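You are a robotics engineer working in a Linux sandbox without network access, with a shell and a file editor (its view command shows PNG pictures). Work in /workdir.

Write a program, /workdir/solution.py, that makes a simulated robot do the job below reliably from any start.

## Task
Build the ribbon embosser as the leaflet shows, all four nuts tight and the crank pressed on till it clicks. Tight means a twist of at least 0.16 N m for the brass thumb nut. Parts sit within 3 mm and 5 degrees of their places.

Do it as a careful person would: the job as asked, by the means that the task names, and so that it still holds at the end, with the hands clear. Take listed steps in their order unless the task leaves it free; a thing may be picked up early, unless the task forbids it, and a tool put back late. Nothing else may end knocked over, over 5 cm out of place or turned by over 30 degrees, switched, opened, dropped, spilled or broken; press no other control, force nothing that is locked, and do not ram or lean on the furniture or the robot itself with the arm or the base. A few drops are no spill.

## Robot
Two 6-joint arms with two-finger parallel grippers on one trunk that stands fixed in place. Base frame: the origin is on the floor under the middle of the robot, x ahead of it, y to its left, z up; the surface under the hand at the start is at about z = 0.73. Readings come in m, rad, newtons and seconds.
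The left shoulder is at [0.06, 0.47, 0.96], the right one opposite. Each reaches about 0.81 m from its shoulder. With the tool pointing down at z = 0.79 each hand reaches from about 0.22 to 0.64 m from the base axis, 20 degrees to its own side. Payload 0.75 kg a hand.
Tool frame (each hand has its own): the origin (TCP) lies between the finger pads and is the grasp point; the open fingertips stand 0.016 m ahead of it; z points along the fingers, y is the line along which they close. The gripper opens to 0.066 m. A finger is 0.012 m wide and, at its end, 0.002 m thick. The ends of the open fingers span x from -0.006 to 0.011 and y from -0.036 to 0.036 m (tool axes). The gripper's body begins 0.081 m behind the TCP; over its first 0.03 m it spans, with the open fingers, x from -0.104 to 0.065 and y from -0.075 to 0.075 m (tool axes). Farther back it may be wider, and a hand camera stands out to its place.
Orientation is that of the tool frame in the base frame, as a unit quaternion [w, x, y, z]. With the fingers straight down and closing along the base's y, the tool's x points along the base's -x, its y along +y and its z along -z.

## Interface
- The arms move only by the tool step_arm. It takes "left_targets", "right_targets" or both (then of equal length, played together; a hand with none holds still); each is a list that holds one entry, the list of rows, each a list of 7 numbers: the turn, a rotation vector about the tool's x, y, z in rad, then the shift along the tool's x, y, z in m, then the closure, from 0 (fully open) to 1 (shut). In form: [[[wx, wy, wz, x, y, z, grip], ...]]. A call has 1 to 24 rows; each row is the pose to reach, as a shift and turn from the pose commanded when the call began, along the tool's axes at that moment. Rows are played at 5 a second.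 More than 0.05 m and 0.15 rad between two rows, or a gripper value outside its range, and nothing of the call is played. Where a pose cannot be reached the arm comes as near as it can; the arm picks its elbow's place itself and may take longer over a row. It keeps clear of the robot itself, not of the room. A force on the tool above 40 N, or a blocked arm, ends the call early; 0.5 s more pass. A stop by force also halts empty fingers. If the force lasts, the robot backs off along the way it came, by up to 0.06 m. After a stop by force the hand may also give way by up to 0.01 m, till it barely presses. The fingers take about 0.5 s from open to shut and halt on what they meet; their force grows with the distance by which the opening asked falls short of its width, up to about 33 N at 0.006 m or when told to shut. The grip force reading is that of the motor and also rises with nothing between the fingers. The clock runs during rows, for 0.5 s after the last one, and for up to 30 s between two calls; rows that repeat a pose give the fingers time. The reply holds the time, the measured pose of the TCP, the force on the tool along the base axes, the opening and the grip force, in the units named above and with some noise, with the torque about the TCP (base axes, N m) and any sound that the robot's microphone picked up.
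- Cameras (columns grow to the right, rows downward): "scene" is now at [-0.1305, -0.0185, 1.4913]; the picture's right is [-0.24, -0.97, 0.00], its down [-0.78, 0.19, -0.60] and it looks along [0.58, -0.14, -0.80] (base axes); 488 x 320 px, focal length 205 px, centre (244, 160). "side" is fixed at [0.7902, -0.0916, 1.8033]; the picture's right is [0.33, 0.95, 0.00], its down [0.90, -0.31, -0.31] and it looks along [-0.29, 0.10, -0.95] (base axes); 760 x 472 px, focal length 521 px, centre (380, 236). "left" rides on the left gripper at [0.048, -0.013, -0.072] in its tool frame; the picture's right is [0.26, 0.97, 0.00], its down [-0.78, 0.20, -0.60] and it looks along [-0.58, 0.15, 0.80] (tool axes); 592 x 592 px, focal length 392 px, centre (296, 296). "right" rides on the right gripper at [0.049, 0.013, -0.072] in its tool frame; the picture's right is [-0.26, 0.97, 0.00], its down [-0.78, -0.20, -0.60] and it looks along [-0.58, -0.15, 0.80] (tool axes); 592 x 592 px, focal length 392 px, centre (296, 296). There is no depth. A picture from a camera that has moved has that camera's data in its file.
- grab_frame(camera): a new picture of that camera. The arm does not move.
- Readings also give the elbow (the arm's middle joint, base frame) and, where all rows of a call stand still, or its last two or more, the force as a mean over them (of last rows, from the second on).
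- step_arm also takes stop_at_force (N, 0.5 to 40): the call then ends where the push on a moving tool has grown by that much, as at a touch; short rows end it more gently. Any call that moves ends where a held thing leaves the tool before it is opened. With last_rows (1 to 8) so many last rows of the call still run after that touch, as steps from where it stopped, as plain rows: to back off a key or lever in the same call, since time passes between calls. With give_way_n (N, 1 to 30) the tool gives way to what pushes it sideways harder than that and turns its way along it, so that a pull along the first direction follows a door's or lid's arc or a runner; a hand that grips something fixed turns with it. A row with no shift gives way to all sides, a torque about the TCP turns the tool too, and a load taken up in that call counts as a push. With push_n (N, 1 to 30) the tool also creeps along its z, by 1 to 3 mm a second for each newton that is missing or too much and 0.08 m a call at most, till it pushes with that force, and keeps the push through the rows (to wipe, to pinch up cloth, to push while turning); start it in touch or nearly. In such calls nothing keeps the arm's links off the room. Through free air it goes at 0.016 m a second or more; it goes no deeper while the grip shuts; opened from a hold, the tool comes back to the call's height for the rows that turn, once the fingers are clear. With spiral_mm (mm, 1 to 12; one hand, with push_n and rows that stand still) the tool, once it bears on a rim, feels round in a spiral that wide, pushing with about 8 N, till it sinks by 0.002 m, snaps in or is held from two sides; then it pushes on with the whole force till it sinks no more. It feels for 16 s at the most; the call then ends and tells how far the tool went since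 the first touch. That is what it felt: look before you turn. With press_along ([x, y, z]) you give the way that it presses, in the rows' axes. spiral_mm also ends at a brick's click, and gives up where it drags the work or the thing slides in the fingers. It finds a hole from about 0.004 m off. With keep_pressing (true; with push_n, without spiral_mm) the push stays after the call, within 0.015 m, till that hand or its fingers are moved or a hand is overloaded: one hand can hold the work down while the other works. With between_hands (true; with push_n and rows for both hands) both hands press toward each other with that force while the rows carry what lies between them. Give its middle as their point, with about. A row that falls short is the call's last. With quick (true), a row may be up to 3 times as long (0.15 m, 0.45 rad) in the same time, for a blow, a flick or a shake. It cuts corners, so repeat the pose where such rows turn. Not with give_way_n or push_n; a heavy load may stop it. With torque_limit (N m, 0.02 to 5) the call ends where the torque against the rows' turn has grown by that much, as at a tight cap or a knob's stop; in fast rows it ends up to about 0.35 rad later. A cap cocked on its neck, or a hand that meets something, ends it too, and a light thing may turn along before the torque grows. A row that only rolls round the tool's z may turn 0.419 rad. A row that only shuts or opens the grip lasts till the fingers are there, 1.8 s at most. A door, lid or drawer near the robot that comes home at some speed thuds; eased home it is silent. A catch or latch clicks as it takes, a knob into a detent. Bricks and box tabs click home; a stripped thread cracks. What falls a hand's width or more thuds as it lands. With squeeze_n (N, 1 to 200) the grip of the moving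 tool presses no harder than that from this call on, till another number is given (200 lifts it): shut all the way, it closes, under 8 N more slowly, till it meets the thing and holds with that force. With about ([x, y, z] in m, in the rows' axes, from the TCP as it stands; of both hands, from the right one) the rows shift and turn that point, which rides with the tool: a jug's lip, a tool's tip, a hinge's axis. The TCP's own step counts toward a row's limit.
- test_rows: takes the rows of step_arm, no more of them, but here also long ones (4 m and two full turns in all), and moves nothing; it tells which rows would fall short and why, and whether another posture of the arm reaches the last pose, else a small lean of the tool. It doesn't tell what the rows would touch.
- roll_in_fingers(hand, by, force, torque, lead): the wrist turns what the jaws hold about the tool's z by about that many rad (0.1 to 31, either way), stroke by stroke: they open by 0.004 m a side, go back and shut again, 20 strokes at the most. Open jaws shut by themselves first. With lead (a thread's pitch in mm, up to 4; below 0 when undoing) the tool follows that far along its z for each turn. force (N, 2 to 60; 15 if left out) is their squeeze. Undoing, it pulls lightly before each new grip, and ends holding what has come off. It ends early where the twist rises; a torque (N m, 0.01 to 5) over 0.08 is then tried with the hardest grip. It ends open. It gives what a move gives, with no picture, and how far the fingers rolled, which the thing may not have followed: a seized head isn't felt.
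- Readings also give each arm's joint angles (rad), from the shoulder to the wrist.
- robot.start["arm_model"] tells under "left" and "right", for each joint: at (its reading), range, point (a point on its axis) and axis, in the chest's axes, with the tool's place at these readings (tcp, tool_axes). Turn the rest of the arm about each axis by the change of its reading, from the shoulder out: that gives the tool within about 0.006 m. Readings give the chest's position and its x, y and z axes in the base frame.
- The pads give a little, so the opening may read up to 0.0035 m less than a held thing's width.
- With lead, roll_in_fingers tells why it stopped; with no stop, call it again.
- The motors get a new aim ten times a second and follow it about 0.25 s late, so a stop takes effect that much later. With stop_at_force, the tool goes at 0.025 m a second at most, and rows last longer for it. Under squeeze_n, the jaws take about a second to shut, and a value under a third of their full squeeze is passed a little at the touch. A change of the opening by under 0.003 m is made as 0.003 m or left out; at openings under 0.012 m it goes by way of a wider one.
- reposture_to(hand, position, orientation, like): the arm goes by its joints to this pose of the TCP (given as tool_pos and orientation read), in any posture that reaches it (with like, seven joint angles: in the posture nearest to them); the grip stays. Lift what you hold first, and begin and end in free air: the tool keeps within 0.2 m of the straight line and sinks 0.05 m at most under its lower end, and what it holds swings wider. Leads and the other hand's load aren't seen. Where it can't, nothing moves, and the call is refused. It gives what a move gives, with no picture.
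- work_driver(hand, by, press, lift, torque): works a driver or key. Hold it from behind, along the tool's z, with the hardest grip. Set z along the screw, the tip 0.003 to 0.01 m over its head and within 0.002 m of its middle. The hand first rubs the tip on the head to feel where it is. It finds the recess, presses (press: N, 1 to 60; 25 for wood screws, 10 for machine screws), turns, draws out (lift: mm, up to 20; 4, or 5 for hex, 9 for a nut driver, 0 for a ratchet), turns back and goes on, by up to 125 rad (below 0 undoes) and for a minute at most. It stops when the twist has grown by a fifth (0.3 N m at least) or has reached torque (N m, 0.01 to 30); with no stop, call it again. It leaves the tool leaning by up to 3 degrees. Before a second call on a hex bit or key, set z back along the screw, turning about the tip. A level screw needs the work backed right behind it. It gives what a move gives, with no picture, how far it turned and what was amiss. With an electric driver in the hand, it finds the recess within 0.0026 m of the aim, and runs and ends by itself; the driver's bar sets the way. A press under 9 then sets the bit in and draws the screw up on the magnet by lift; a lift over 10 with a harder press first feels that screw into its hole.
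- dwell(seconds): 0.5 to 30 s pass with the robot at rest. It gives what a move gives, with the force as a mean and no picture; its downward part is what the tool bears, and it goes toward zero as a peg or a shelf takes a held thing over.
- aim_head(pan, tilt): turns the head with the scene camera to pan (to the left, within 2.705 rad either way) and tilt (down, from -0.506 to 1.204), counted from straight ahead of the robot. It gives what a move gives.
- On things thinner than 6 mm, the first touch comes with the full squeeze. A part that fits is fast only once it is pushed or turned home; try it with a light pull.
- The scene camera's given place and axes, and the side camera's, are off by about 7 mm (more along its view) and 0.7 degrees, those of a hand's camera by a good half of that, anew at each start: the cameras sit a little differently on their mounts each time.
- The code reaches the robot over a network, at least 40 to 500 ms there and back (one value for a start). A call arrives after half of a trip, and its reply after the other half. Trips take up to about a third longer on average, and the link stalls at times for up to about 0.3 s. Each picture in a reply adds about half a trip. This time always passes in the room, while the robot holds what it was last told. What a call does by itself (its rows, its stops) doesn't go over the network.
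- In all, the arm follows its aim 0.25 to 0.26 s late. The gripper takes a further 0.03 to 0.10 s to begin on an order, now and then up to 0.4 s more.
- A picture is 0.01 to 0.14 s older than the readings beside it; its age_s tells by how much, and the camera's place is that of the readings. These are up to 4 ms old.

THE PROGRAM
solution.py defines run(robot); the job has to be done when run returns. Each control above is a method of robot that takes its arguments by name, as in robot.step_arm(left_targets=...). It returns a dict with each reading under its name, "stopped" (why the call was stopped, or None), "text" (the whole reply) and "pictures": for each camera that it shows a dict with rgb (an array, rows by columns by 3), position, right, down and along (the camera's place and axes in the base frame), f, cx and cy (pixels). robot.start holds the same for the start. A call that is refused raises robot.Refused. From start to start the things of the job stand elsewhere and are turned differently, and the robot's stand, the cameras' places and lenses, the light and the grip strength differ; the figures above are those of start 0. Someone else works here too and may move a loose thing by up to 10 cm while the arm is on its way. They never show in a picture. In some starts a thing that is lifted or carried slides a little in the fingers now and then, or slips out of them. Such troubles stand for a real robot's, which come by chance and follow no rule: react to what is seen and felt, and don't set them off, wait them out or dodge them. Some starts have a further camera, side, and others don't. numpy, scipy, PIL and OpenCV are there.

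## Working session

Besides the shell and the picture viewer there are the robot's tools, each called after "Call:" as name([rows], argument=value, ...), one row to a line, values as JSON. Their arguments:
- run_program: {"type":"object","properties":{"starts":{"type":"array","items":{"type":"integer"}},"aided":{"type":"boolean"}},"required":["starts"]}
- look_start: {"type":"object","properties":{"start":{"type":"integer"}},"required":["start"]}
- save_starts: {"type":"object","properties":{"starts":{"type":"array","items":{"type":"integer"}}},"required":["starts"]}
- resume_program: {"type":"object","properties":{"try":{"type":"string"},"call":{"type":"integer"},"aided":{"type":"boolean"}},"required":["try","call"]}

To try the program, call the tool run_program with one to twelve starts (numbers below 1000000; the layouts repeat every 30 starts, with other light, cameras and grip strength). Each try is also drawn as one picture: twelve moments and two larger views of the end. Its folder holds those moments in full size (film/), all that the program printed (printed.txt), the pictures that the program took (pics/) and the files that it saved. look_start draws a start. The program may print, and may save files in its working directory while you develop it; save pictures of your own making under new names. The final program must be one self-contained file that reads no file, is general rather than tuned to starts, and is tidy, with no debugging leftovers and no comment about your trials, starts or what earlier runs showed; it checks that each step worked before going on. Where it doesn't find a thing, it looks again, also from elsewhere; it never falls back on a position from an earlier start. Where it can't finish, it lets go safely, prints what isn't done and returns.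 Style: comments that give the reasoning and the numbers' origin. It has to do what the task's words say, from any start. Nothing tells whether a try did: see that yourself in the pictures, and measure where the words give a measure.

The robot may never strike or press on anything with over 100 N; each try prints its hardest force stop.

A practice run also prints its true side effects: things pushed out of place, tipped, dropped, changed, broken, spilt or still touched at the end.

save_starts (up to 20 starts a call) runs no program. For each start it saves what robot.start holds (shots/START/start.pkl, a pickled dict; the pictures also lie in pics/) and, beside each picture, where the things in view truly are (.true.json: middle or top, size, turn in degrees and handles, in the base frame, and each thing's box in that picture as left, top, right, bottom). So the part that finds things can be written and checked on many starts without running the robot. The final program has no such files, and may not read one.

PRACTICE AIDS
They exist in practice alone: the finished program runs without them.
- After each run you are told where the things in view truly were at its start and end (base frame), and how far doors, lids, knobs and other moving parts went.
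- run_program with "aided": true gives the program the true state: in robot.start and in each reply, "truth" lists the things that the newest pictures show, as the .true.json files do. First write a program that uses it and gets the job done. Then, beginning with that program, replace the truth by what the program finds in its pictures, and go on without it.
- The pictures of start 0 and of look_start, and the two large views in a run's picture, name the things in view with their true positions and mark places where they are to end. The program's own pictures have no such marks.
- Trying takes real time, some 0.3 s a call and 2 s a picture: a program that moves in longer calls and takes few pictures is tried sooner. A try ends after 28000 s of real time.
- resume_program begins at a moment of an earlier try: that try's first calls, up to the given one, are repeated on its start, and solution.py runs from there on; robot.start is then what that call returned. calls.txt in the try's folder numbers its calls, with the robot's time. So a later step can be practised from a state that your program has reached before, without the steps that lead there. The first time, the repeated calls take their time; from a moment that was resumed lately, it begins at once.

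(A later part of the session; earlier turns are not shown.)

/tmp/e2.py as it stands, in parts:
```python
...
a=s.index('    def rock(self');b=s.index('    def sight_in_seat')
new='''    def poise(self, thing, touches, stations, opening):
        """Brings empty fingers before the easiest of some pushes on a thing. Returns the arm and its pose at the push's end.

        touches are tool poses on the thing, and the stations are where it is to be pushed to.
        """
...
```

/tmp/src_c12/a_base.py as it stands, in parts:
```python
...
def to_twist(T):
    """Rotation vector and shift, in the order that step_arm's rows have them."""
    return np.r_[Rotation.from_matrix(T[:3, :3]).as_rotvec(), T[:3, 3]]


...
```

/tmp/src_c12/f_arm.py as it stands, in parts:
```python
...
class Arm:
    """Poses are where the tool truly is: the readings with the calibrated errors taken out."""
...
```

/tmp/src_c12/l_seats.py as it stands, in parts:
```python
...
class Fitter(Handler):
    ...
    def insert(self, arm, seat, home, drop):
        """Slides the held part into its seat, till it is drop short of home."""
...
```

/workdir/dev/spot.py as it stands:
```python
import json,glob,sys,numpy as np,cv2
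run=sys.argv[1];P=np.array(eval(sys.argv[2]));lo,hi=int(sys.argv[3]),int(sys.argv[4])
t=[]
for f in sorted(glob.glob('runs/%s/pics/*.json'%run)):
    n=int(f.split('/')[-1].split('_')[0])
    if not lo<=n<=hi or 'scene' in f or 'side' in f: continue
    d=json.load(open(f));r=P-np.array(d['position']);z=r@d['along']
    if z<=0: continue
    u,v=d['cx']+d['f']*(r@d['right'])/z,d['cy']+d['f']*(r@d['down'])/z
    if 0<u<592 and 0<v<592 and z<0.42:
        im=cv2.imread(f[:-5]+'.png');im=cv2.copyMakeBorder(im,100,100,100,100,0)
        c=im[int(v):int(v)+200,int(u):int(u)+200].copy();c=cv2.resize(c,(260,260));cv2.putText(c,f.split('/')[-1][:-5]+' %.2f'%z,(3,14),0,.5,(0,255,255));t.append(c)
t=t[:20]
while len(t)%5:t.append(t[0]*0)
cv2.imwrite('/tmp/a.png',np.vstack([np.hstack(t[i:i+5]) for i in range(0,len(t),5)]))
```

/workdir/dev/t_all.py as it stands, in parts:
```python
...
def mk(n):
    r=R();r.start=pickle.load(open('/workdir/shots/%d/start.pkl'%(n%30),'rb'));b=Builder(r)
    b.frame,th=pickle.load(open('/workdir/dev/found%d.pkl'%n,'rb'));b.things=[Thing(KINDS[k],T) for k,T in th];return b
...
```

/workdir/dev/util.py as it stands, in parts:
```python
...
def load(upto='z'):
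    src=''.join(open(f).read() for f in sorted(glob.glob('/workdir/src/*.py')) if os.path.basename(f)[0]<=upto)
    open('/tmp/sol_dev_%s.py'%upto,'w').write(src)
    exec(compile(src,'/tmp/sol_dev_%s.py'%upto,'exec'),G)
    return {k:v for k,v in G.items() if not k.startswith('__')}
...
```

View /workdir/runs/044_start393/film.png

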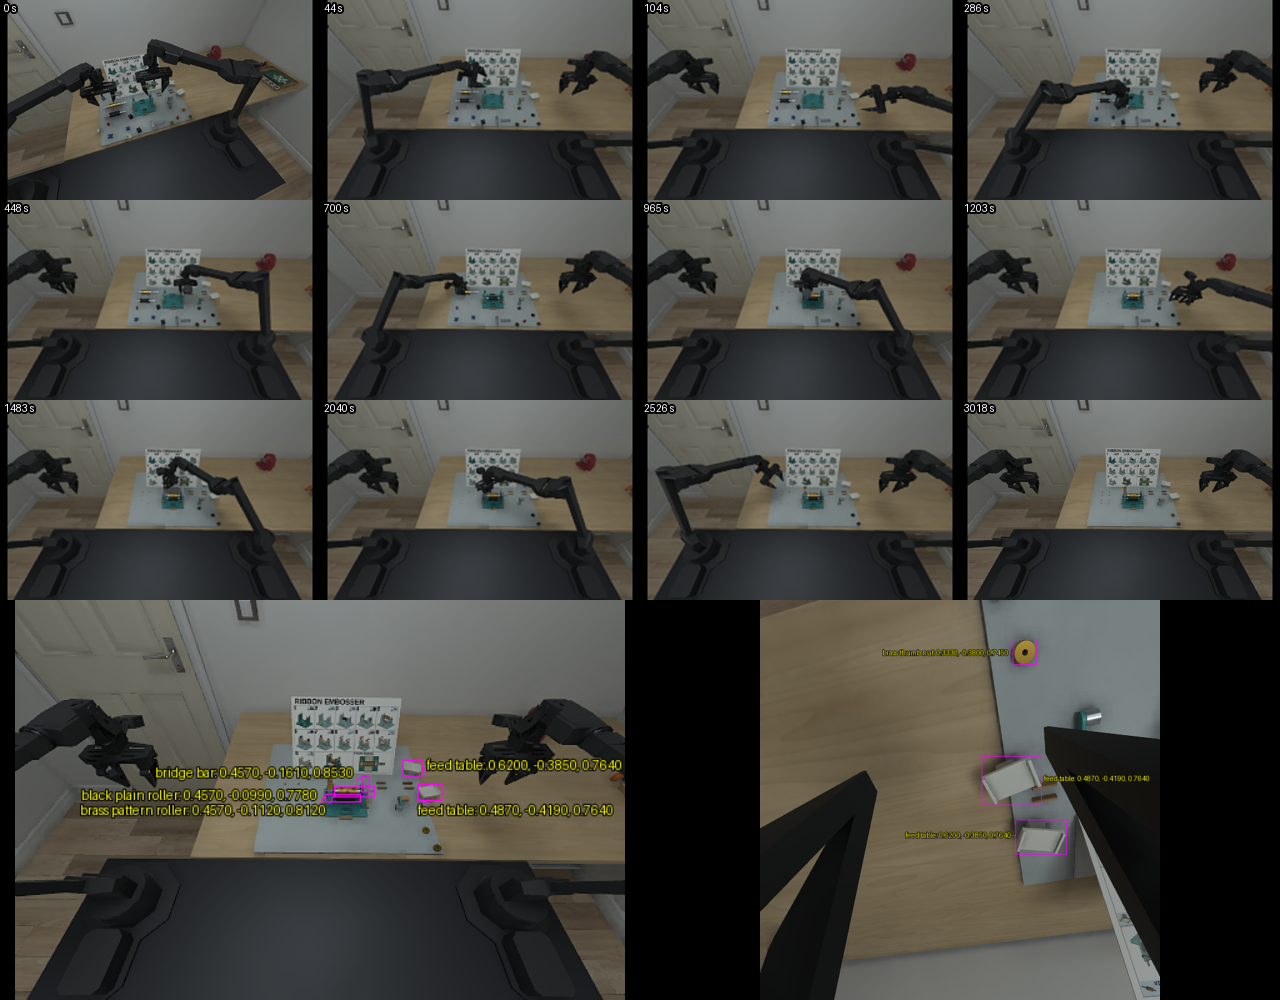

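```bash
cd /workdir && awk '$2>2695 && $2<2800' runs/044_start418/calls.txt | tr '\n' ';'; ls runs/044_start418/pics | awk -F_ '$1>1230 && $1<1400' | grep png | tr '\n' ' '; sed -n 150,200p src/e_kit.py
```

```text
1115 2696.6 s step_arm;1116 2696.9 s grab_frame;1117 2705.8 s step_arm;1118 2710.6 s step_arm;1119 2711.0 s grab_frame;1120 2713.3 s step_arm;1121 2713.7 s grab_frame;1122 2715.3 s step_arm;1123 2717.1 s step_arm;1124 2718.2 s step_arm;1125 2719.7 s step_arm;1126 2721.9 s step_arm;1127 2722.3 s grab_frame;1128 2725.8 s step_arm;1129 2726.2 s grab_frame;1130 2727.8 s step_arm;1131 2728.2 s grab_frame;1132 2730.0 s step_arm;1133 2731.3 s step_arm;1134 2732.9 s step_arm;1135 2734.6 s step_arm;1136 2736.2 s step_arm;1137 2737.6 s step_arm;1138 2742.6 s step_arm;1139 2744.4 s step_arm;1140 2745.7 s step_arm;1141 2748.0 s step_arm;1142 2749.1 s reposture_to;1143 2751.5 s step_arm;1144 2754.4 s step_arm;1145 2755.9 s step_arm;1146 2758.6 s step_arm;1147 2763.5 s step_arm;1148 2768.0 s step_arm;1149 2768.4 s grab_frame;1150 2772.4 s step_arm;1151 2772.7 s grab_frame;1152 2784.5 s step_arm;1153 2784.9 s grab_frame;1154 2797.6 s step_arm;1155 2798.0 s grab_frame;1232_right.png 1234_right.png 1236_right.png 1239_right.png 1243_left.png 1245_left.png 1247_left.png 1249_left.png 1251_left.png 1254_left.png 1257_left.png 1259_left.png 1261_left.png 1263_left.png 1265_left.png 1267_left.png 1270_left.png 1273_right.png 1275_right.png 1277_right.png 1279_right.png 1281_right.png 1284_right.png 1286_right.png 1290_right.png 1292_right.png 1294_right.png 1296_right.png 1298_right.png 1301_right.png 1304_right.png 1306_right.png 1310_left.png 1312_left.png 1314_left.png 1316_left.png 1318_left.png 1320_left.png 1322_left.png 1324_left.png 1326_left.png 1328_left.png 1330_left.png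 1332_left.png 1334_left.png 1337_left.png 1342_right.png 1344_right.png 1346_right.png 1348_right.png 1351_right.png 1353_right.png 1355_right.png 1357_right.png 1359_right.png 1361_right.png 1363_right.png 1366_right.png 1368_right.png 1370_right.png 1373_left.png 1375_left.png 1377_left.png 1379_left.png 1381_left.png 1383_left.png 1385_left.png 1388_right.png 1390_right.png 1393_right.png 1395_right.png 1397_right.png 1399_right.png 

def crank_grips():
    """By the handle, from either side, and leaning away from the arm, which will come to stand beside the fingers."""
    for spin, lean in itertools.product((-20, -10, 0, 10, 20, 160, 170, 180, 190, 200), np.array([20, 30, 40]) * DEG):
        closing, ahead = apply(turn(spin * DEG * Y), np.array([X, (0, np.sin(lean), -np.cos(lean))]))
        yield pinches((42, -22, 0), closing, 22, ahead, [0], 2.5, cost=abs(np.sin(spin * DEG)))


FRAME = Solid(list(frame_pieces()), spacing=1.5)
# What stands round the frame: the mat, the four cleats, and the leaflet that leans back by 32 degrees.
SURROUNDINGS = Solid([block((MAT[1] - MAT[0]) / 2, MAT[3], TABLE_TOP, MAT_TOP, ((MAT[0] + MAT[1]) / 2, 0)),
                      *(block(4.7, 25, MAT_TOP, 6, (i * 71.4, 0)) for i in (-1, 1)),
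                      *(block(25, 4.7, MAT_TOP, 6, (0, j * 85.8)) for j in (-1, 1)),
                      slab(np.linspace(153, 320, 31), MAT_TOP, np.linspace(5, 272, 31), -208, 208)], spacing=20)
WHITE = Kind("white lower bearing", 2, "pale", 0.8, bearing_pieces(13.9, 1, 0), half_turns(Z), bearing_grips(13.9, (6.5,)))
BLACK = Kind("black middle bearing", 2, "black", 0.75, bearing_pieces(34, 1, 1), combined(half_turns(Z), half_turns(Y, (0, 0, 17))),
             bearing_grips(34, (17, 22)))
BLUE = Kind("blue upper bearing", 2, "blue", 0.7, bearing_pieces(13.7, 0, 1)
            + [turned([(0, 13.7), (2.9, 13.7), (2.9, 24.6), (1.7, 25.8), (0, 25.8)], sides=16)],
            half_turns(Z), bearing_grips(13.7, (7.5,)))
PLAIN = Kind("black plain roller", 1, "black", 0.5, [roller_piece(76.5)], combined(spins(1, SPINS), half_turns(Z)), roller_grips(),
             weight=2.0)
BRASS = Kind("brass pattern roller", 1, "brass", 0.4, [roller_piece(98.4)], spins(1, SPINS), roller_grips(), weight=5.0)
SPRING = Kind("red spring", 2, "red", 0.65, [tube(3.4, 8.4, 19.8)], combined(spins(2, SPINS), half_turns(Y, (0, 0, 9.9))),
              [pinches((0, 0, z), Y, 17, -Z, ROUND, cost=cost) for z, cost in ((15.5, 0), (13, 0.3))])
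BAR = Kind("bridge bar", 2, "pale", 0.75, [block(32.8, 8.8, 0, 10.4)], combined(half_turns(Z), half_turns(Y, (0, 0, 5.2))),
           [pinches((0, 0, 5.2), Y, 18, -Z, [a for a in ROUND if not 60 < a % 180 < 120]),
            pinches((0, 0, 5.2), Z, 11, Y, range(-45, 46, 15), cost=0.3)],
           holes=[rod(3.8, 0, 10.4, (i * STUD_X, 0)) for i in (-1, 1)])
NUT = Kind("thumb nut", 4, "brass", 0.55, [tube(3.2, 12.25, 12.6, sunk=0.1)], combined(spins(2, SPINS), half_turns(Y, (0, 0, 6.3))),
           [pinches((0, 0, 6.3), Y, 25, -Z, ROUND, bite, cost) for bite, cost in ((3, 0), (1, 0.3))])
TRAY = Kind("feed table", 2, "pale", 0.8, [block(10.1, 15, 0, 37.4), block(23.8, 36, 37.4, 42.4)]
            + [block(23.8, 2.3, 42.4, 48.4, (0, j * 33.7)) for j in (-1, 1)], half_turns(Z), table_grips())
CRANK = Kind("crank", 1, "teal", 0.15, crank_pieces(), np.eye(4)[None], crank_grips())
KINDS = (WHITE, BLACK, BLUE, PLAIN, BRASS, SPRING, BAR, NUT, TRAY, CRANK)
```

```bash
cd /workdir && python3 dev/spot.py 044_start393 "[0.333,-0.38,0.745]" 0 2000; cp /tmp/a.png /tmp/b.png; python3 - <<'E'
import cv2,glob,numpy as np
fs=[f for f in sorted(glob.glob('runs/044_start418/pics/*.png')) if 1122<=int(f.split('/')[-1].split('_')[0])<=1160][:12]
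t=[]
for f in fs:
    im=cv2.resize(cv2.imread(f),(370,370));cv2.putText(im,f.split('/')[-1],(3,14),0,.5,(0,255,255));t.append(im)
while len(t)%4:t.append(t[0]*0)
cv2.imwrite('/tmp/c.png',np.vstack([np.hstack(t[i:i+4]) for i in range(0,len(t),4)]))
import json
for f in sorted(glob.glob('runs/044_start393/pics/*_right.json')):
    n=int(f.split('/')[-1].split('_')[0])
    if n<95 or 735<n<790:
        d=json.load(open(f));p=np.array(d['position']);a=np.array(d['along']);print(n,p.round(2),(p+a*(0.74-p[2])/a[2]).round(2)[:2])
E
sed -n 1,175p src/f_arm.py
```

```text
0 [ 0.21 -0.11  1.17] [ 0.52 -0.2 ]
33 [ 0.36 -0.18  1.14] [ 0.59 -0.  ]
36 [ 0.36 -0.18  1.14] [ 0.59 -0.  ]
38 [ 0.36 -0.18  1.14] [ 0.6  -0.01]
41 [ 0.36 -0.18  1.14] [ 0.59 -0.  ]
43 [ 0.36 -0.18  1.14] [ 0.59 -0.  ]
46 [ 0.41 -0.21  1.09] [0.52 0.02]
49 [ 0.24 -0.11  1.04] [0.48 0.01]
53 [ 0.41 -0.26  0.92] [0.56 0.04]
56 [ 0.43 -0.13  1.08] [ 0.51 -0.16]
58 [ 0.39 -0.3   1.02] [ 0.49 -0.33]
61 [ 0.27 -0.35  1.02] [ 0.35 -0.39]
64 [ 0.41 -0.23  1.02] [ 0.29 -0.19]
67 [ 0.54 -0.37  1.04] [ 0.6  -0.48]
70 [ 0.58 -0.31  1.01] [ 0.5  -0.21]
73 [ 0.49 -0.32  1.02] [ 0.4  -0.21]
76 [ 0.33 -0.29  1.05] [ 0.46 -0.35]
80 [ 0.38 -0.42  0.9 ] [ 0.56 -0.36]
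736 [ 0.51 -0.35  1.04] [ 0.57 -0.41]
738 [ 0.22 -0.2   1.05] [ 0.33 -0.2 ]
740 [ 0.58 -0.27  1.01] [ 0.44 -0.21]
743 [ 0.43 -0.36  1.01] [ 0.3  -0.31]
745 [ 0.43 -0.29  1.01] [ 0.5  -0.37]
747 [ 0.34 -0.16  1.02] [ 0.43 -0.2 ]
749 [ 0.38 -0.38  0.9 ] [ 0.57 -0.39]
751 [ 0.34 -0.3   0.89] [ 0.46 -0.27]
753 [ 0.34 -0.3   0.85] [ 0.43 -0.28]
758 [ 0.34 -0.3   0.84] [ 0.42 -0.28]
761 [0.45 0.01 0.98] [ 0.39 -0.15]
763 [0.45 0.01 0.97] [ 0.39 -0.14]
776 [ 0.47 -0.08  0.96] [0.35 0.09]


# ---------------------------------------------------------------- the arms
# Joints: waist, shoulder, elbow, forearm roll, wrist pitch, wrist roll. Lengths and ranges are those
# of robot.start["arm_model"], the ranges less a margin for the commands' lead.

UPPER_ARM, FOREARM, HAND = np.array([0.0595, 0, 0.3]), 0.3, 0.1998
LOWEST = np.array([-3.0, -1.7, 0.45, -2.95, 0.15, -2.98])      # short of a straight elbow and wrist
HIGHEST = np.array([3.0, 1.22, 3.0, 2.95, 2.1, 2.98])
FAST, SLOW, GENTLE = 35 * MM, 10 * MM, 3 * MM                   # a row's length, at five rows a second
STIFFNESS = np.array([65, 240, 240, 50, 50, 8.0])             # N m / rad, from torque readings against lag


class Trouble(Exception):
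    """Something didn't go as planned; whoever catches this looks again and tries anew."""


class Stopped(Trouble):
    """The robot ended a move early."""


def strain(q):
    """A cost for postures near the ends of the joints' ranges, infinite beyond them."""
    room = np.minimum(q - LOWEST, HIGHEST - q)
    cost = (np.clip(1 - room / [0.2, 0.1, 0.35, 0.3, 0.35, 0.2], 0, 1) ** 2).sum(-1)
    return np.where((room >= 0).all(-1), cost, np.inf)


class Arm:
    """Poses are where the tool truly is: the readings with the calibrated errors taken out."""

    def __init__(self, robot, side):
        self.robot, self.side, self.sign = robot, side, 1 if side == "left" else -1
        chest = pose(robot.start["chest position"], np.array(robot.start["chest axes"]).T)
        self.shoulder = chest @ pose(robot.start["arm_model"][side]["point"][1])
        self.errors = np.zeros(12)          # offsets of the six joints, then a twist of the fingers
        self.mount = from_twist(np.array(CAMERA_MOUNTS[side]))
        self.trim = np.zeros((2, 6))        # what has been learnt about sag and friction, see lead
        self.push = np.zeros(6)             # where each command stands in its joint's play, -1 to 1
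        self.opening, self.last_view = FULL_OPENING, None
        self.held, self.taken_at = None, None       # a thing with its pose in the hand; the tool's pose at the grasp
        self.clicked = False                # whether a click was heard since this was last reset
        self.read(robot.start)
        self.origin = self.command = self.aim = self.q      # rows count from the origin
        self.adrift = False                 # whether a stop has made the origin unsure
        self.stated_mount = inv(self.by_readings(self.q)) @ View(robot.start["pictures"][side]).given

    def by_readings(self, q):
        q = np.moveaxis(q, -1, 0)
        return (self.shoulder @ spins(2, q[0]) @ spins(1, q[1]) @ pose(UPPER_ARM) @ spins(1, q[2]) @ pose(FOREARM * Z)
                @ spins(2, q[3]) @ spins(1, q[4]) @ spins(2, q[5]) @ pose(HAND * Z))

    def readings_for(self, T):
        """The joint readings for a pose, elbow up; out of reach, the elbow comes out straight."""
        T = inv(self.shoulder) @ T
        x, y, z = np.moveaxis(T[..., :3, 3] - HAND * T[..., :3, 2], -1, 0)
        upper, kink = np.linalg.norm(UPPER_ARM), np.arctan2(UPPER_ARM[0], UPPER_ARM[2])
        bend = np.arccos(np.clip((x * x + y * y + z * z - upper ** 2 - FOREARM ** 2) / (2 * upper * FOREARM), -1, 1))
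        waist = np.arctan2(y, x)
        lean = np.arctan2(np.hypot(x, y), z) - np.arctan2(FOREARM * np.sin(bend), upper + FOREARM * np.cos(bend))
        W = spins(1, -lean - bend) @ spins(2, -waist) @ T
        return np.stack([waist, lean - kink, bend + kink, np.arctan2(W[..., 1, 2], W[..., 0, 2]),
                         np.arccos(np.clip(W[..., 2, 2], -1, 1)), np.arctan2(W[..., 2, 1], -W[..., 2, 0])], -1)

    def tool(self, q, errors=None):
        errors = self.errors if errors is None else errors
        return self.by_readings(q + errors[:6]) @ from_twist(errors[6:])

    def joints(self, T):
        q = self.readings_for(T @ inv(from_twist(self.errors[6:]))) - self.errors[:6]
        q[..., 2] -= 1.0 * (q[..., 2] + self.errors[2] < 0.2)         # keep what is out of reach out of range
        return (q + np.pi) % (2 * np.pi) - np.pi

    @property
    def pose(self):
        return self.tool(self.q)

    def bearing(self, point):
        """The direction in which the shoulder sees a point."""
        toward = point - self.shoulder[:3, 3]
        return np.arctan2(toward[..., 1], toward[..., 0])

    def overload(self, point, weight):
        """By how many N m a weight at that point is more than the shoulder can raise; it can still hold and lower it.

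        The shoulder's friction grows with the load, and stalls it with the brass roller 0.68 m out.
        """
        return np.maximum(weight * np.linalg.norm((point - self.shoulder[:3, 3])[..., :2], axis=-1) - 3.33, 0)

    def solids(self):
        """The hand's body, its fingers, and what they hold, with their poses."""
        T = self.pose
        return [(BODY, T), (fingers(self.width), T)] + ([(self.held[0].kind.solid, T @ self.held[1])] if self.held else [])

    def read(self, reply):
        # The position is read more finely than the joints, and these more finely than the quaternion.
        q = np.array(reply[self.side + "_joint angles"])[[0, 1, 3, 4, 5, 6]]
        q[[0, 3, 5]] *= -self.sign
        self.q = self.readings_for(pose(reply[self.side + "_tool_pos"], self.by_readings(q)[:3, :3]))
        self.width = reply[self.side + "_gripper_width"]
        self.reply = reply
        self.clicked |= any(sound in reply.get("text", "") for sound in ("click", "snap"))

    def reposture(self, q):
        """Goes to a posture by an absolute command, from which the relative ones then count."""
        T = self.by_readings(q)
        like = np.insert(q * np.where(np.isin(range(6), (0, 3, 5)), -self.sign, 1), 2, 0)
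        self.read(self.robot.reposture_to(hand=self.side, position=T[:3, 3].tolist(), like=like.tolist(),
                                          orientation=np.roll(Rotation.from_matrix(T[:3, :3]).as_quat(), 1).tolist()))
        self.origin = self.command = self.aim = q
        self.adrift = False

    def divided(self, path, step, angle):
        """A joint path with points put in, so that the tool moves and turns no more than that between two."""
        fine = [path[0]]
        for a, b in zip(path, path[1:]):
            poses = self.by_readings(np.linspace(a, b, 5))
            moves = np.array([apart(A, B) for A, B in zip(poses, poses[1:])]).max(0) * 4
            fine += list(np.linspace(a, b, int(np.ceil(max(moves[0] / step, moves[1] / angle, 1))) + 1)[1:])
        return np.array(fine)

    def play(self, commands, **options):
        """Sends joint commands as rows."""
        commands = self.divided([self.origin, *np.minimum(commands, HIGHEST + [0.05, 0, 0.1, 0.1, 0.09, 0.07])], 0.047, 0.14)[1:]
        grip = float(np.clip(1 - self.opening / FULL_OPENING, 0, 1))
        for k in range(0, len(commands), 24):
            rows = [[*to_twist(T).tolist(), grip] for T in inv(self.by_readings(self.origin)) @ self.by_readings(commands[k:k + 24])]
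            self.read(self.robot.step_arm(**{self.side + "_targets": [rows]}, **options))
            self.origin = self.command = commands[k:k + 24][-1]
            if self.reply["stopped"] or "out of reach" in self.reply["text"]:
                self.origin = self.aim = self.q         # the robot now counts from where it is
                self.command, self.adrift = self.q + self.lead(self.q)[0], True
                raise Stopped("the %s arm: %s" % (self.side, self.reply["stopped"] or "out of reach"))

    def lead(self, q):
        """What a command must add to a joint angle against sag, and against friction while it grows.

        Both were measured by moving the joints to and fro; the shoulder's grow with the reach.
        """
        reach = 0.306 * np.sin(q[1] + 0.196) + FOREARM * np.sin(q[1] + q[2])
        sag = [0, -37 * reach, -8.5 * np.sin(q[1] + q[2]), 6.5 * np.sin(q[3]) * np.sin(q[4]), 0, 0]
        lead = np.array([sag, [3.0, 4 + 24 * reach, 7.5, 3.0, 3.5, 3.0]]) * 1e-3 + self.trim
        if self.held and self.held[0].kind.weight:
            lead[0] += self.slopes(q)[:, 2] * self.held[0].kind.weight / STIFFNESS
        return lead

    def follow(self, *legs, free=True, wait=0, **options):
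        """Moves along joint paths, each given with the length of its rows, after waiting so many rows for the fingers.

        Friction acts like play in each joint, so the command leads in the direction of travel.
        What is still missing at the end of a move in free air goes to improve the lead.
        """
        commands, last = [self.command] * wait, self.q
        for path, step in legs:
            for q in self.divided([last, *path], step, 4 * step)[1:]:
                self.push = np.clip(self.push + (q - last) / 0.002, -1, 1)
                sag, friction = self.lead(q)
                commands.append(q + sag + self.push * friction)
                last = q
        self.aim = last
        self.play(commands + commands[-1:] * (len(commands) > 2), **options)
        if free:
            rest = np.clip(self.aim - self.q, -0.012, 0.012)
            limits = np.array([[6, 30, 25, 8, 12, 6], [1.5, 6, 4, 1.5, 2, 1.5]]) * 1e-3
            self.trim = np.clip(self.trim + [0.55 * rest, 0.15 * self.push * rest], -limits, limits)

    def line(self, T, start=None):
        """The joint path that takes the tool straight to a pose."""
        start = self.pose if start is None else start
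        distance, angle = apart(start, T)
        shares = np.linspace(0, 1, int(max(distance / (8 * MM), angle / 0.06)) + 2)
        path = self.joints(np.array([between(start, T, share) for share in shares]))
        if (path < LOWEST - 0.06).any() or (path > HIGHEST + 0.02).any() or np.abs(np.diff(path, axis=0)).max() > 0.6:
            raise Trouble("a straight move would leave the %s arm's reach" % self.side)
        return path[1:]
```

View /tmp/b.png

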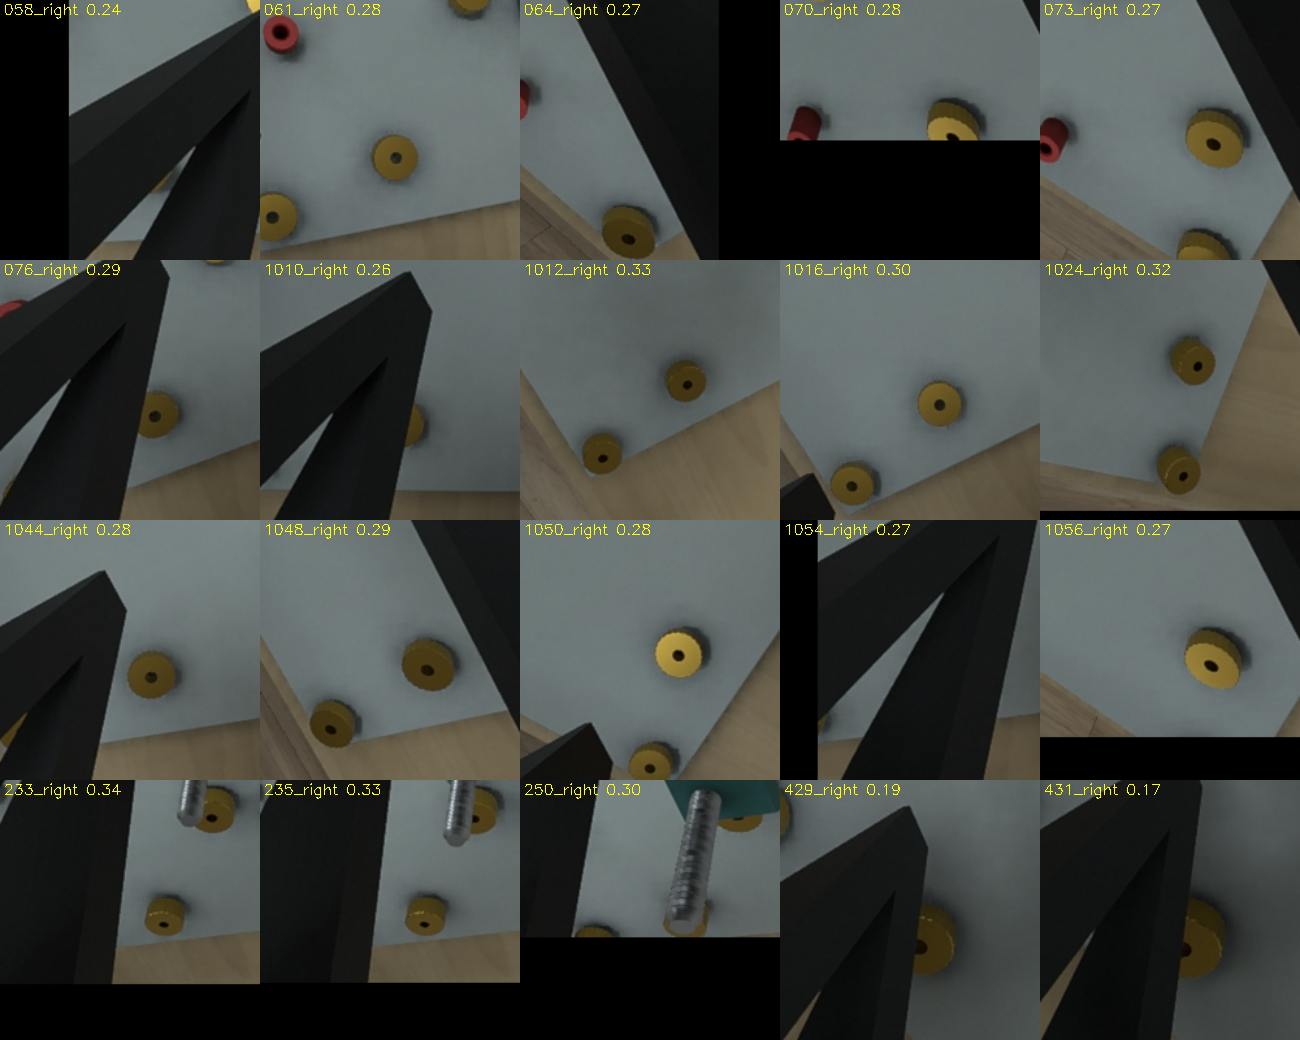

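View /tmp/c.png

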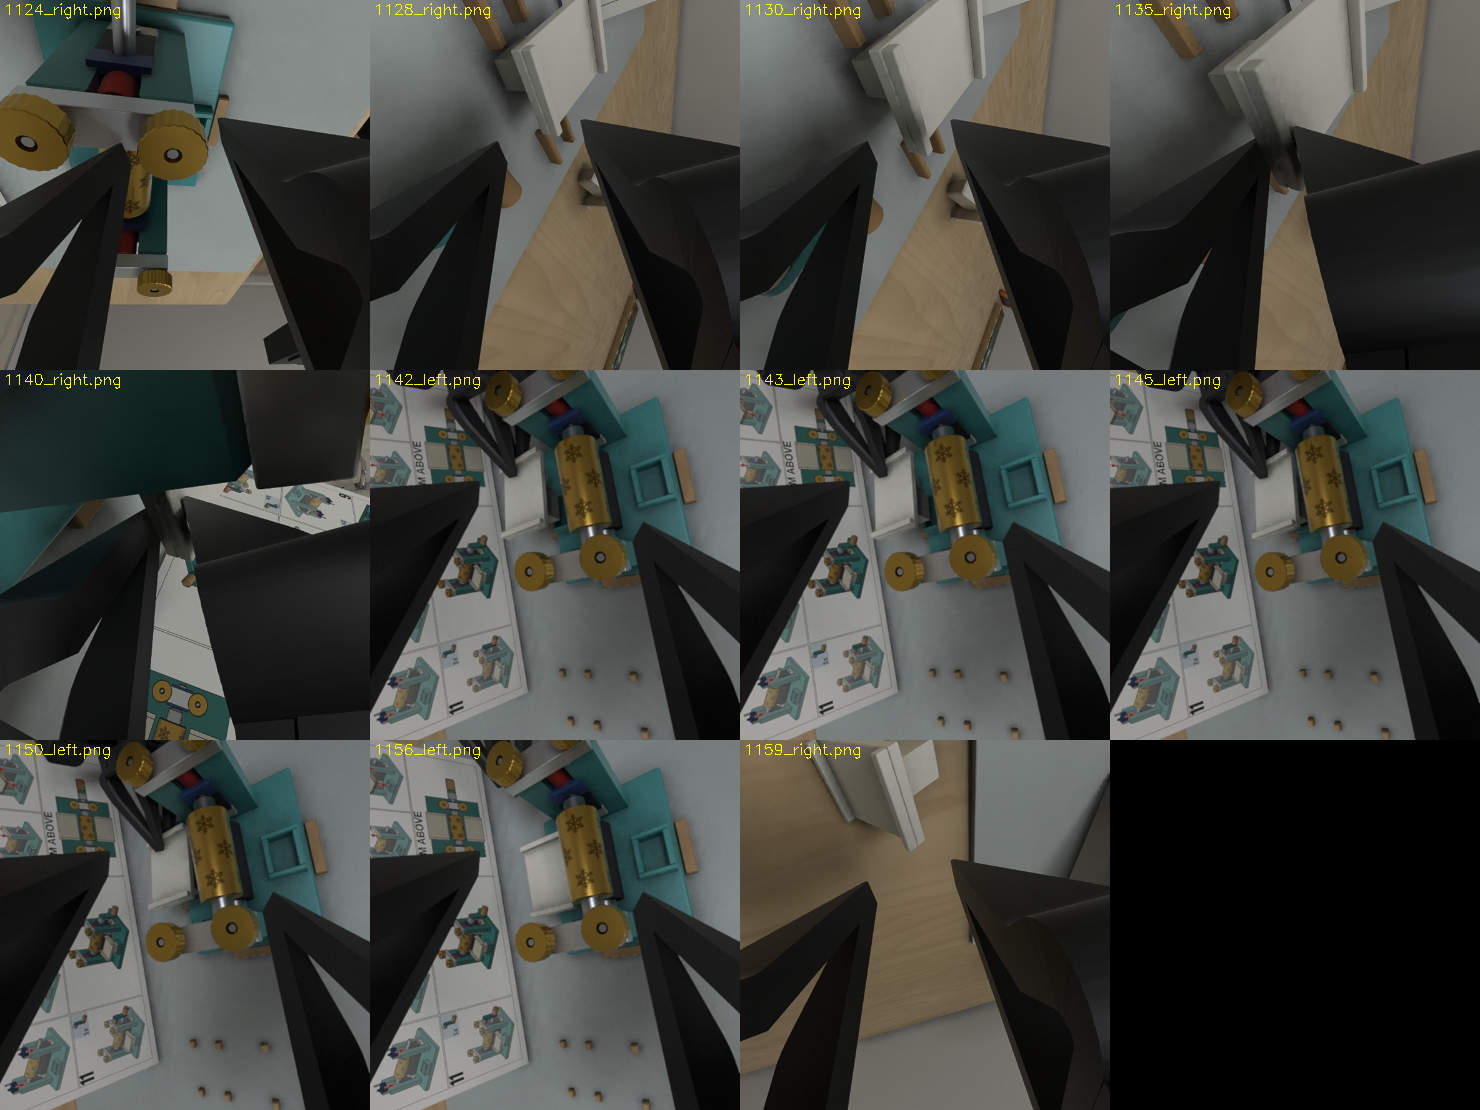

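```bash
cd /workdir && export OMP_NUM_THREADS=1; ls -ld --time-style=full-iso runs/04[234]_*/film.png | cut -c40-; sed -n 175,260p src/f_arm.py; sed -n 200,260p src/h_bench.py; python3 - <<'E'
import cv2,glob,numpy as np
fs=sorted(glob.glob('runs/044_start418/pics/*.png'),key=lambda f:int(f.split('/')[-1].split('_')[0]))
fs=[f for f in fs if 1180<=int(f.split('/')[-1].split('_')[0])<=1230][:16]
t=[]
for f in fs:
    im=cv2.resize(cv2.imread(f),(340,340));cv2.putText(im,f.split('/')[-1],(3,14),0,.5,(0,255,255));t.append(im)
while len(t)%4:t.append(t[0]*0)
cv2.imwrite('/tmp/c.png',np.vstack([np.hstack(t[i:i+4]) for i in range(0,len(t),4)]))
import sys;sys.path.insert(0,'dev')
from util import *
globals().update(load('z'))
class R: pass
for n in (0,3,7,28):
    r=R();r.start=pickle.load(open('shots/%d/start.pkl'%n,'rb'));a=Arm(r,'right');print(a.shoulder[:3,3]*1e3,to_twist(a.stated_mount)*1e3)
E
```

```text
1-01 00:00:00.000000000 +0000 runs/042_start361/film.png
1-01 00:00:00.000000000 +0000 runs/042_start372/film.png
1-01 00:00:00.000000000 +0000 runs/043_start361/film.png
1-01 00:00:00.000000000 +0000 runs/043_start40/film.png
1-01 00:00:00.000000000 +0000 runs/043_start53/film.png
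1-01 00:00:00.000000000 +0000 runs/044_start391/film.png
1-01 00:00:00.000000000 +0000 runs/044_start393/film.png
1-01 00:00:00.000000000 +0000 runs/044_start398/film.png
1-01 00:00:00.000000000 +0000 runs/044_start399/film.png
1-01 00:00:00.000000000 +0000 runs/044_start400/film.png
1-01 00:00:00.000000000 +0000 runs/044_start404/film.png
1-01 00:00:00.000000000 +0000 runs/044_start408/film.png
1-01 00:00:00.000000000 +0000 runs/044_start411/film.png
1-01 00:00:00.000000000 +0000 runs/044_start413/film.png
1-01 00:00:00.000000000 +0000 runs/044_start418/film.png
        return path[1:]

    def reach(self, T):
        """Goes the last short way to a pose, and makes up for what it misses."""
        self.follow((self.line(T), GENTLE * 1.5), free=False)
        if apart(self.pose, T)[0] > 1.5 * MM:
            self.follow((self.line(T), GENTLE), free=False)

    def draw_back(self):
        """Takes the fingers away from what they were at, slowly at first."""
        near = self.pose @ pose(-15 * MM * Z)
        far = self.joints(self.pose @ pose(-APPROACH * Z))
        self.follow((self.line(near), GENTLE * 1.5), ([far] if strain(far) < np.inf else [], SLOW), free=not self.adrift)

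    def slopes(self, q):
        """How fast the fingertips shift and turn with each joint: six rows of six."""
        T, moved = self.tool(q), self.tool(q + 1e-5 * np.eye(6))
        turns = Rotation.from_matrix(moved[:, :3, :3] @ T[:3, :3].T).as_rotvec()
        return np.c_[apply(moved, TIP[None])[:, 0] - apply(T, TIP), turns] / 1e-5

    def leaning(self, T, force, torque=(0, 0, 0), rows=4):
        """Commands under which the fingertips, held back at a pose, come to exert a force and a torque.

        Merely aiming beyond the pose would also push sideways, since the joints yield unequally.
        """
        self.aim = self.joints(T)
        bend = self.slopes(self.aim) @ np.r_[force, torque] / STIFFNESS
        sag, friction = self.lead(self.aim)
        self.push = np.clip(bend / friction, -1, 1)
        return list(np.linspace(self.command, self.aim + sag + self.push * friction + bend, rows + 1)[1:])

    def press(self, T, force, torque=(0, 0, 0)):
        self.play(self.leaning(T, force, torque))

    def grip(self, opening, squeeze=200):
        """Opens the fingers that far, or shuts them with 0; a squeeze of 200 N stands for all they have."""
        self.opening = opening
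        self.play([self.command] * 2, squeeze_n=squeeze)

    def look(self):
        """A picture from the hand, with the calibrated pose of the camera and the fingers masked."""
        view = View(self.robot.grab_frame(camera=self.side)["pictures"][self.side])
        self.q = view.q = self.readings_for(view.given @ inv(self.stated_mount))
        view.camera = self.pose @ self.mount
        view.hand = fingers(self.width), self.pose
        view.free = 1.0 - cv2.dilate(view.cover(*view.hand), np.ones((7, 7))).astype(np.float32)
        self.last_view = view
        return view
                    q, seen, weights = (np.array(column) for column in zip(*own))
                    off = inv(level @ from_twist(errors[24:])) @ arm.tool(q, errors[12 * k:12 * k + 12]) @ arm.mount @ seen
                    twists = np.c_[Rotation.from_matrix(off[:, :3, :3]).as_rotvec(), off[:, :3, 3]]
                    parts.append((weights @ twists[..., None]).ravel())
            return np.concatenate(parts)

        start = np.r_[self.arms[0].errors, self.arms[1].errors, to_twist(inv(level) @ self.frame)] / sizes
        errors = least_squares(residuals, start, loss="soft_l1", f_scale=2.5, ftol=1e-4).x * sizes
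        self.arms[0].errors, self.arms[1].errors = errors[:12], errors[12:24]
        self.frame = level @ from_twist(errors[24:])

    def get_bearings(self, arm):
        """Calibrates one arm on the frame.

        The first looks are taken with the fingers about upright: then the large error in the
        wrist's roll only turns and shifts the frame on the table, which a search can cover.
        """
        seen = 0
        for distance, elevation, heading in ((0.36, 63, 0), (0.3, 63, 25), (0.3, 45, -30), (0.2, 35, 30), (0.27, 80, 0),
                                             (0.36, 50, 15), (0.3, 55, -15), (0.25, 45, 0)):
            found = False
            with contextlib.suppress(Trouble):
                view = self.look_at(arm, apply(self.frame, 0.08 * Z), distance, elevation * DEG, heading * DEG)
                if seen:
                    found = self.sight_frame(arm, view, (8 if seen < 3 else 3) * MM, (1.5 if seen < 3 else 0.8) * DEG)
                else:
                    self.mount_camera(arm)
                    arm.grip(FULL_OPENING)
                    found = self.sight_frame(arm, arm.look(), np.array([20, 20, 4]) * MM, np.array([0.7, 0.7, 2]) * DEG,
                                             self.frame @ spins(2, np.arange(-90, 90, 5) * DEG))
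            if found:
                seen += 1
                self.calibrate()
            if seen == 5:
                return
        raise Trouble("the %s hand's camera doesn't make out the frame" % arm.side)

    def get_ready(self):
        for arm in self.arms:
            arm.reposture(self.parking(arm))
        self.spot_frame()
        for arm in self.arms:
            self.get_bearings(arm)
[  59.8 -470.2  959.9] [-448.86 -583.77 1758.69   48.91   13.25  -72.31]
[  60.  -470.1  959.9] [-446.95 -583.68 1759.8    47.76   12.82  -73.13]
[  60.09 -469.88  959.9 ] [-447.44 -584.21 1759.39   47.65   13.23  -73.05]
[  60.1 -469.9  960.1] [-449.06 -583.67 1759.22   48.69   12.52  -72.71]
```

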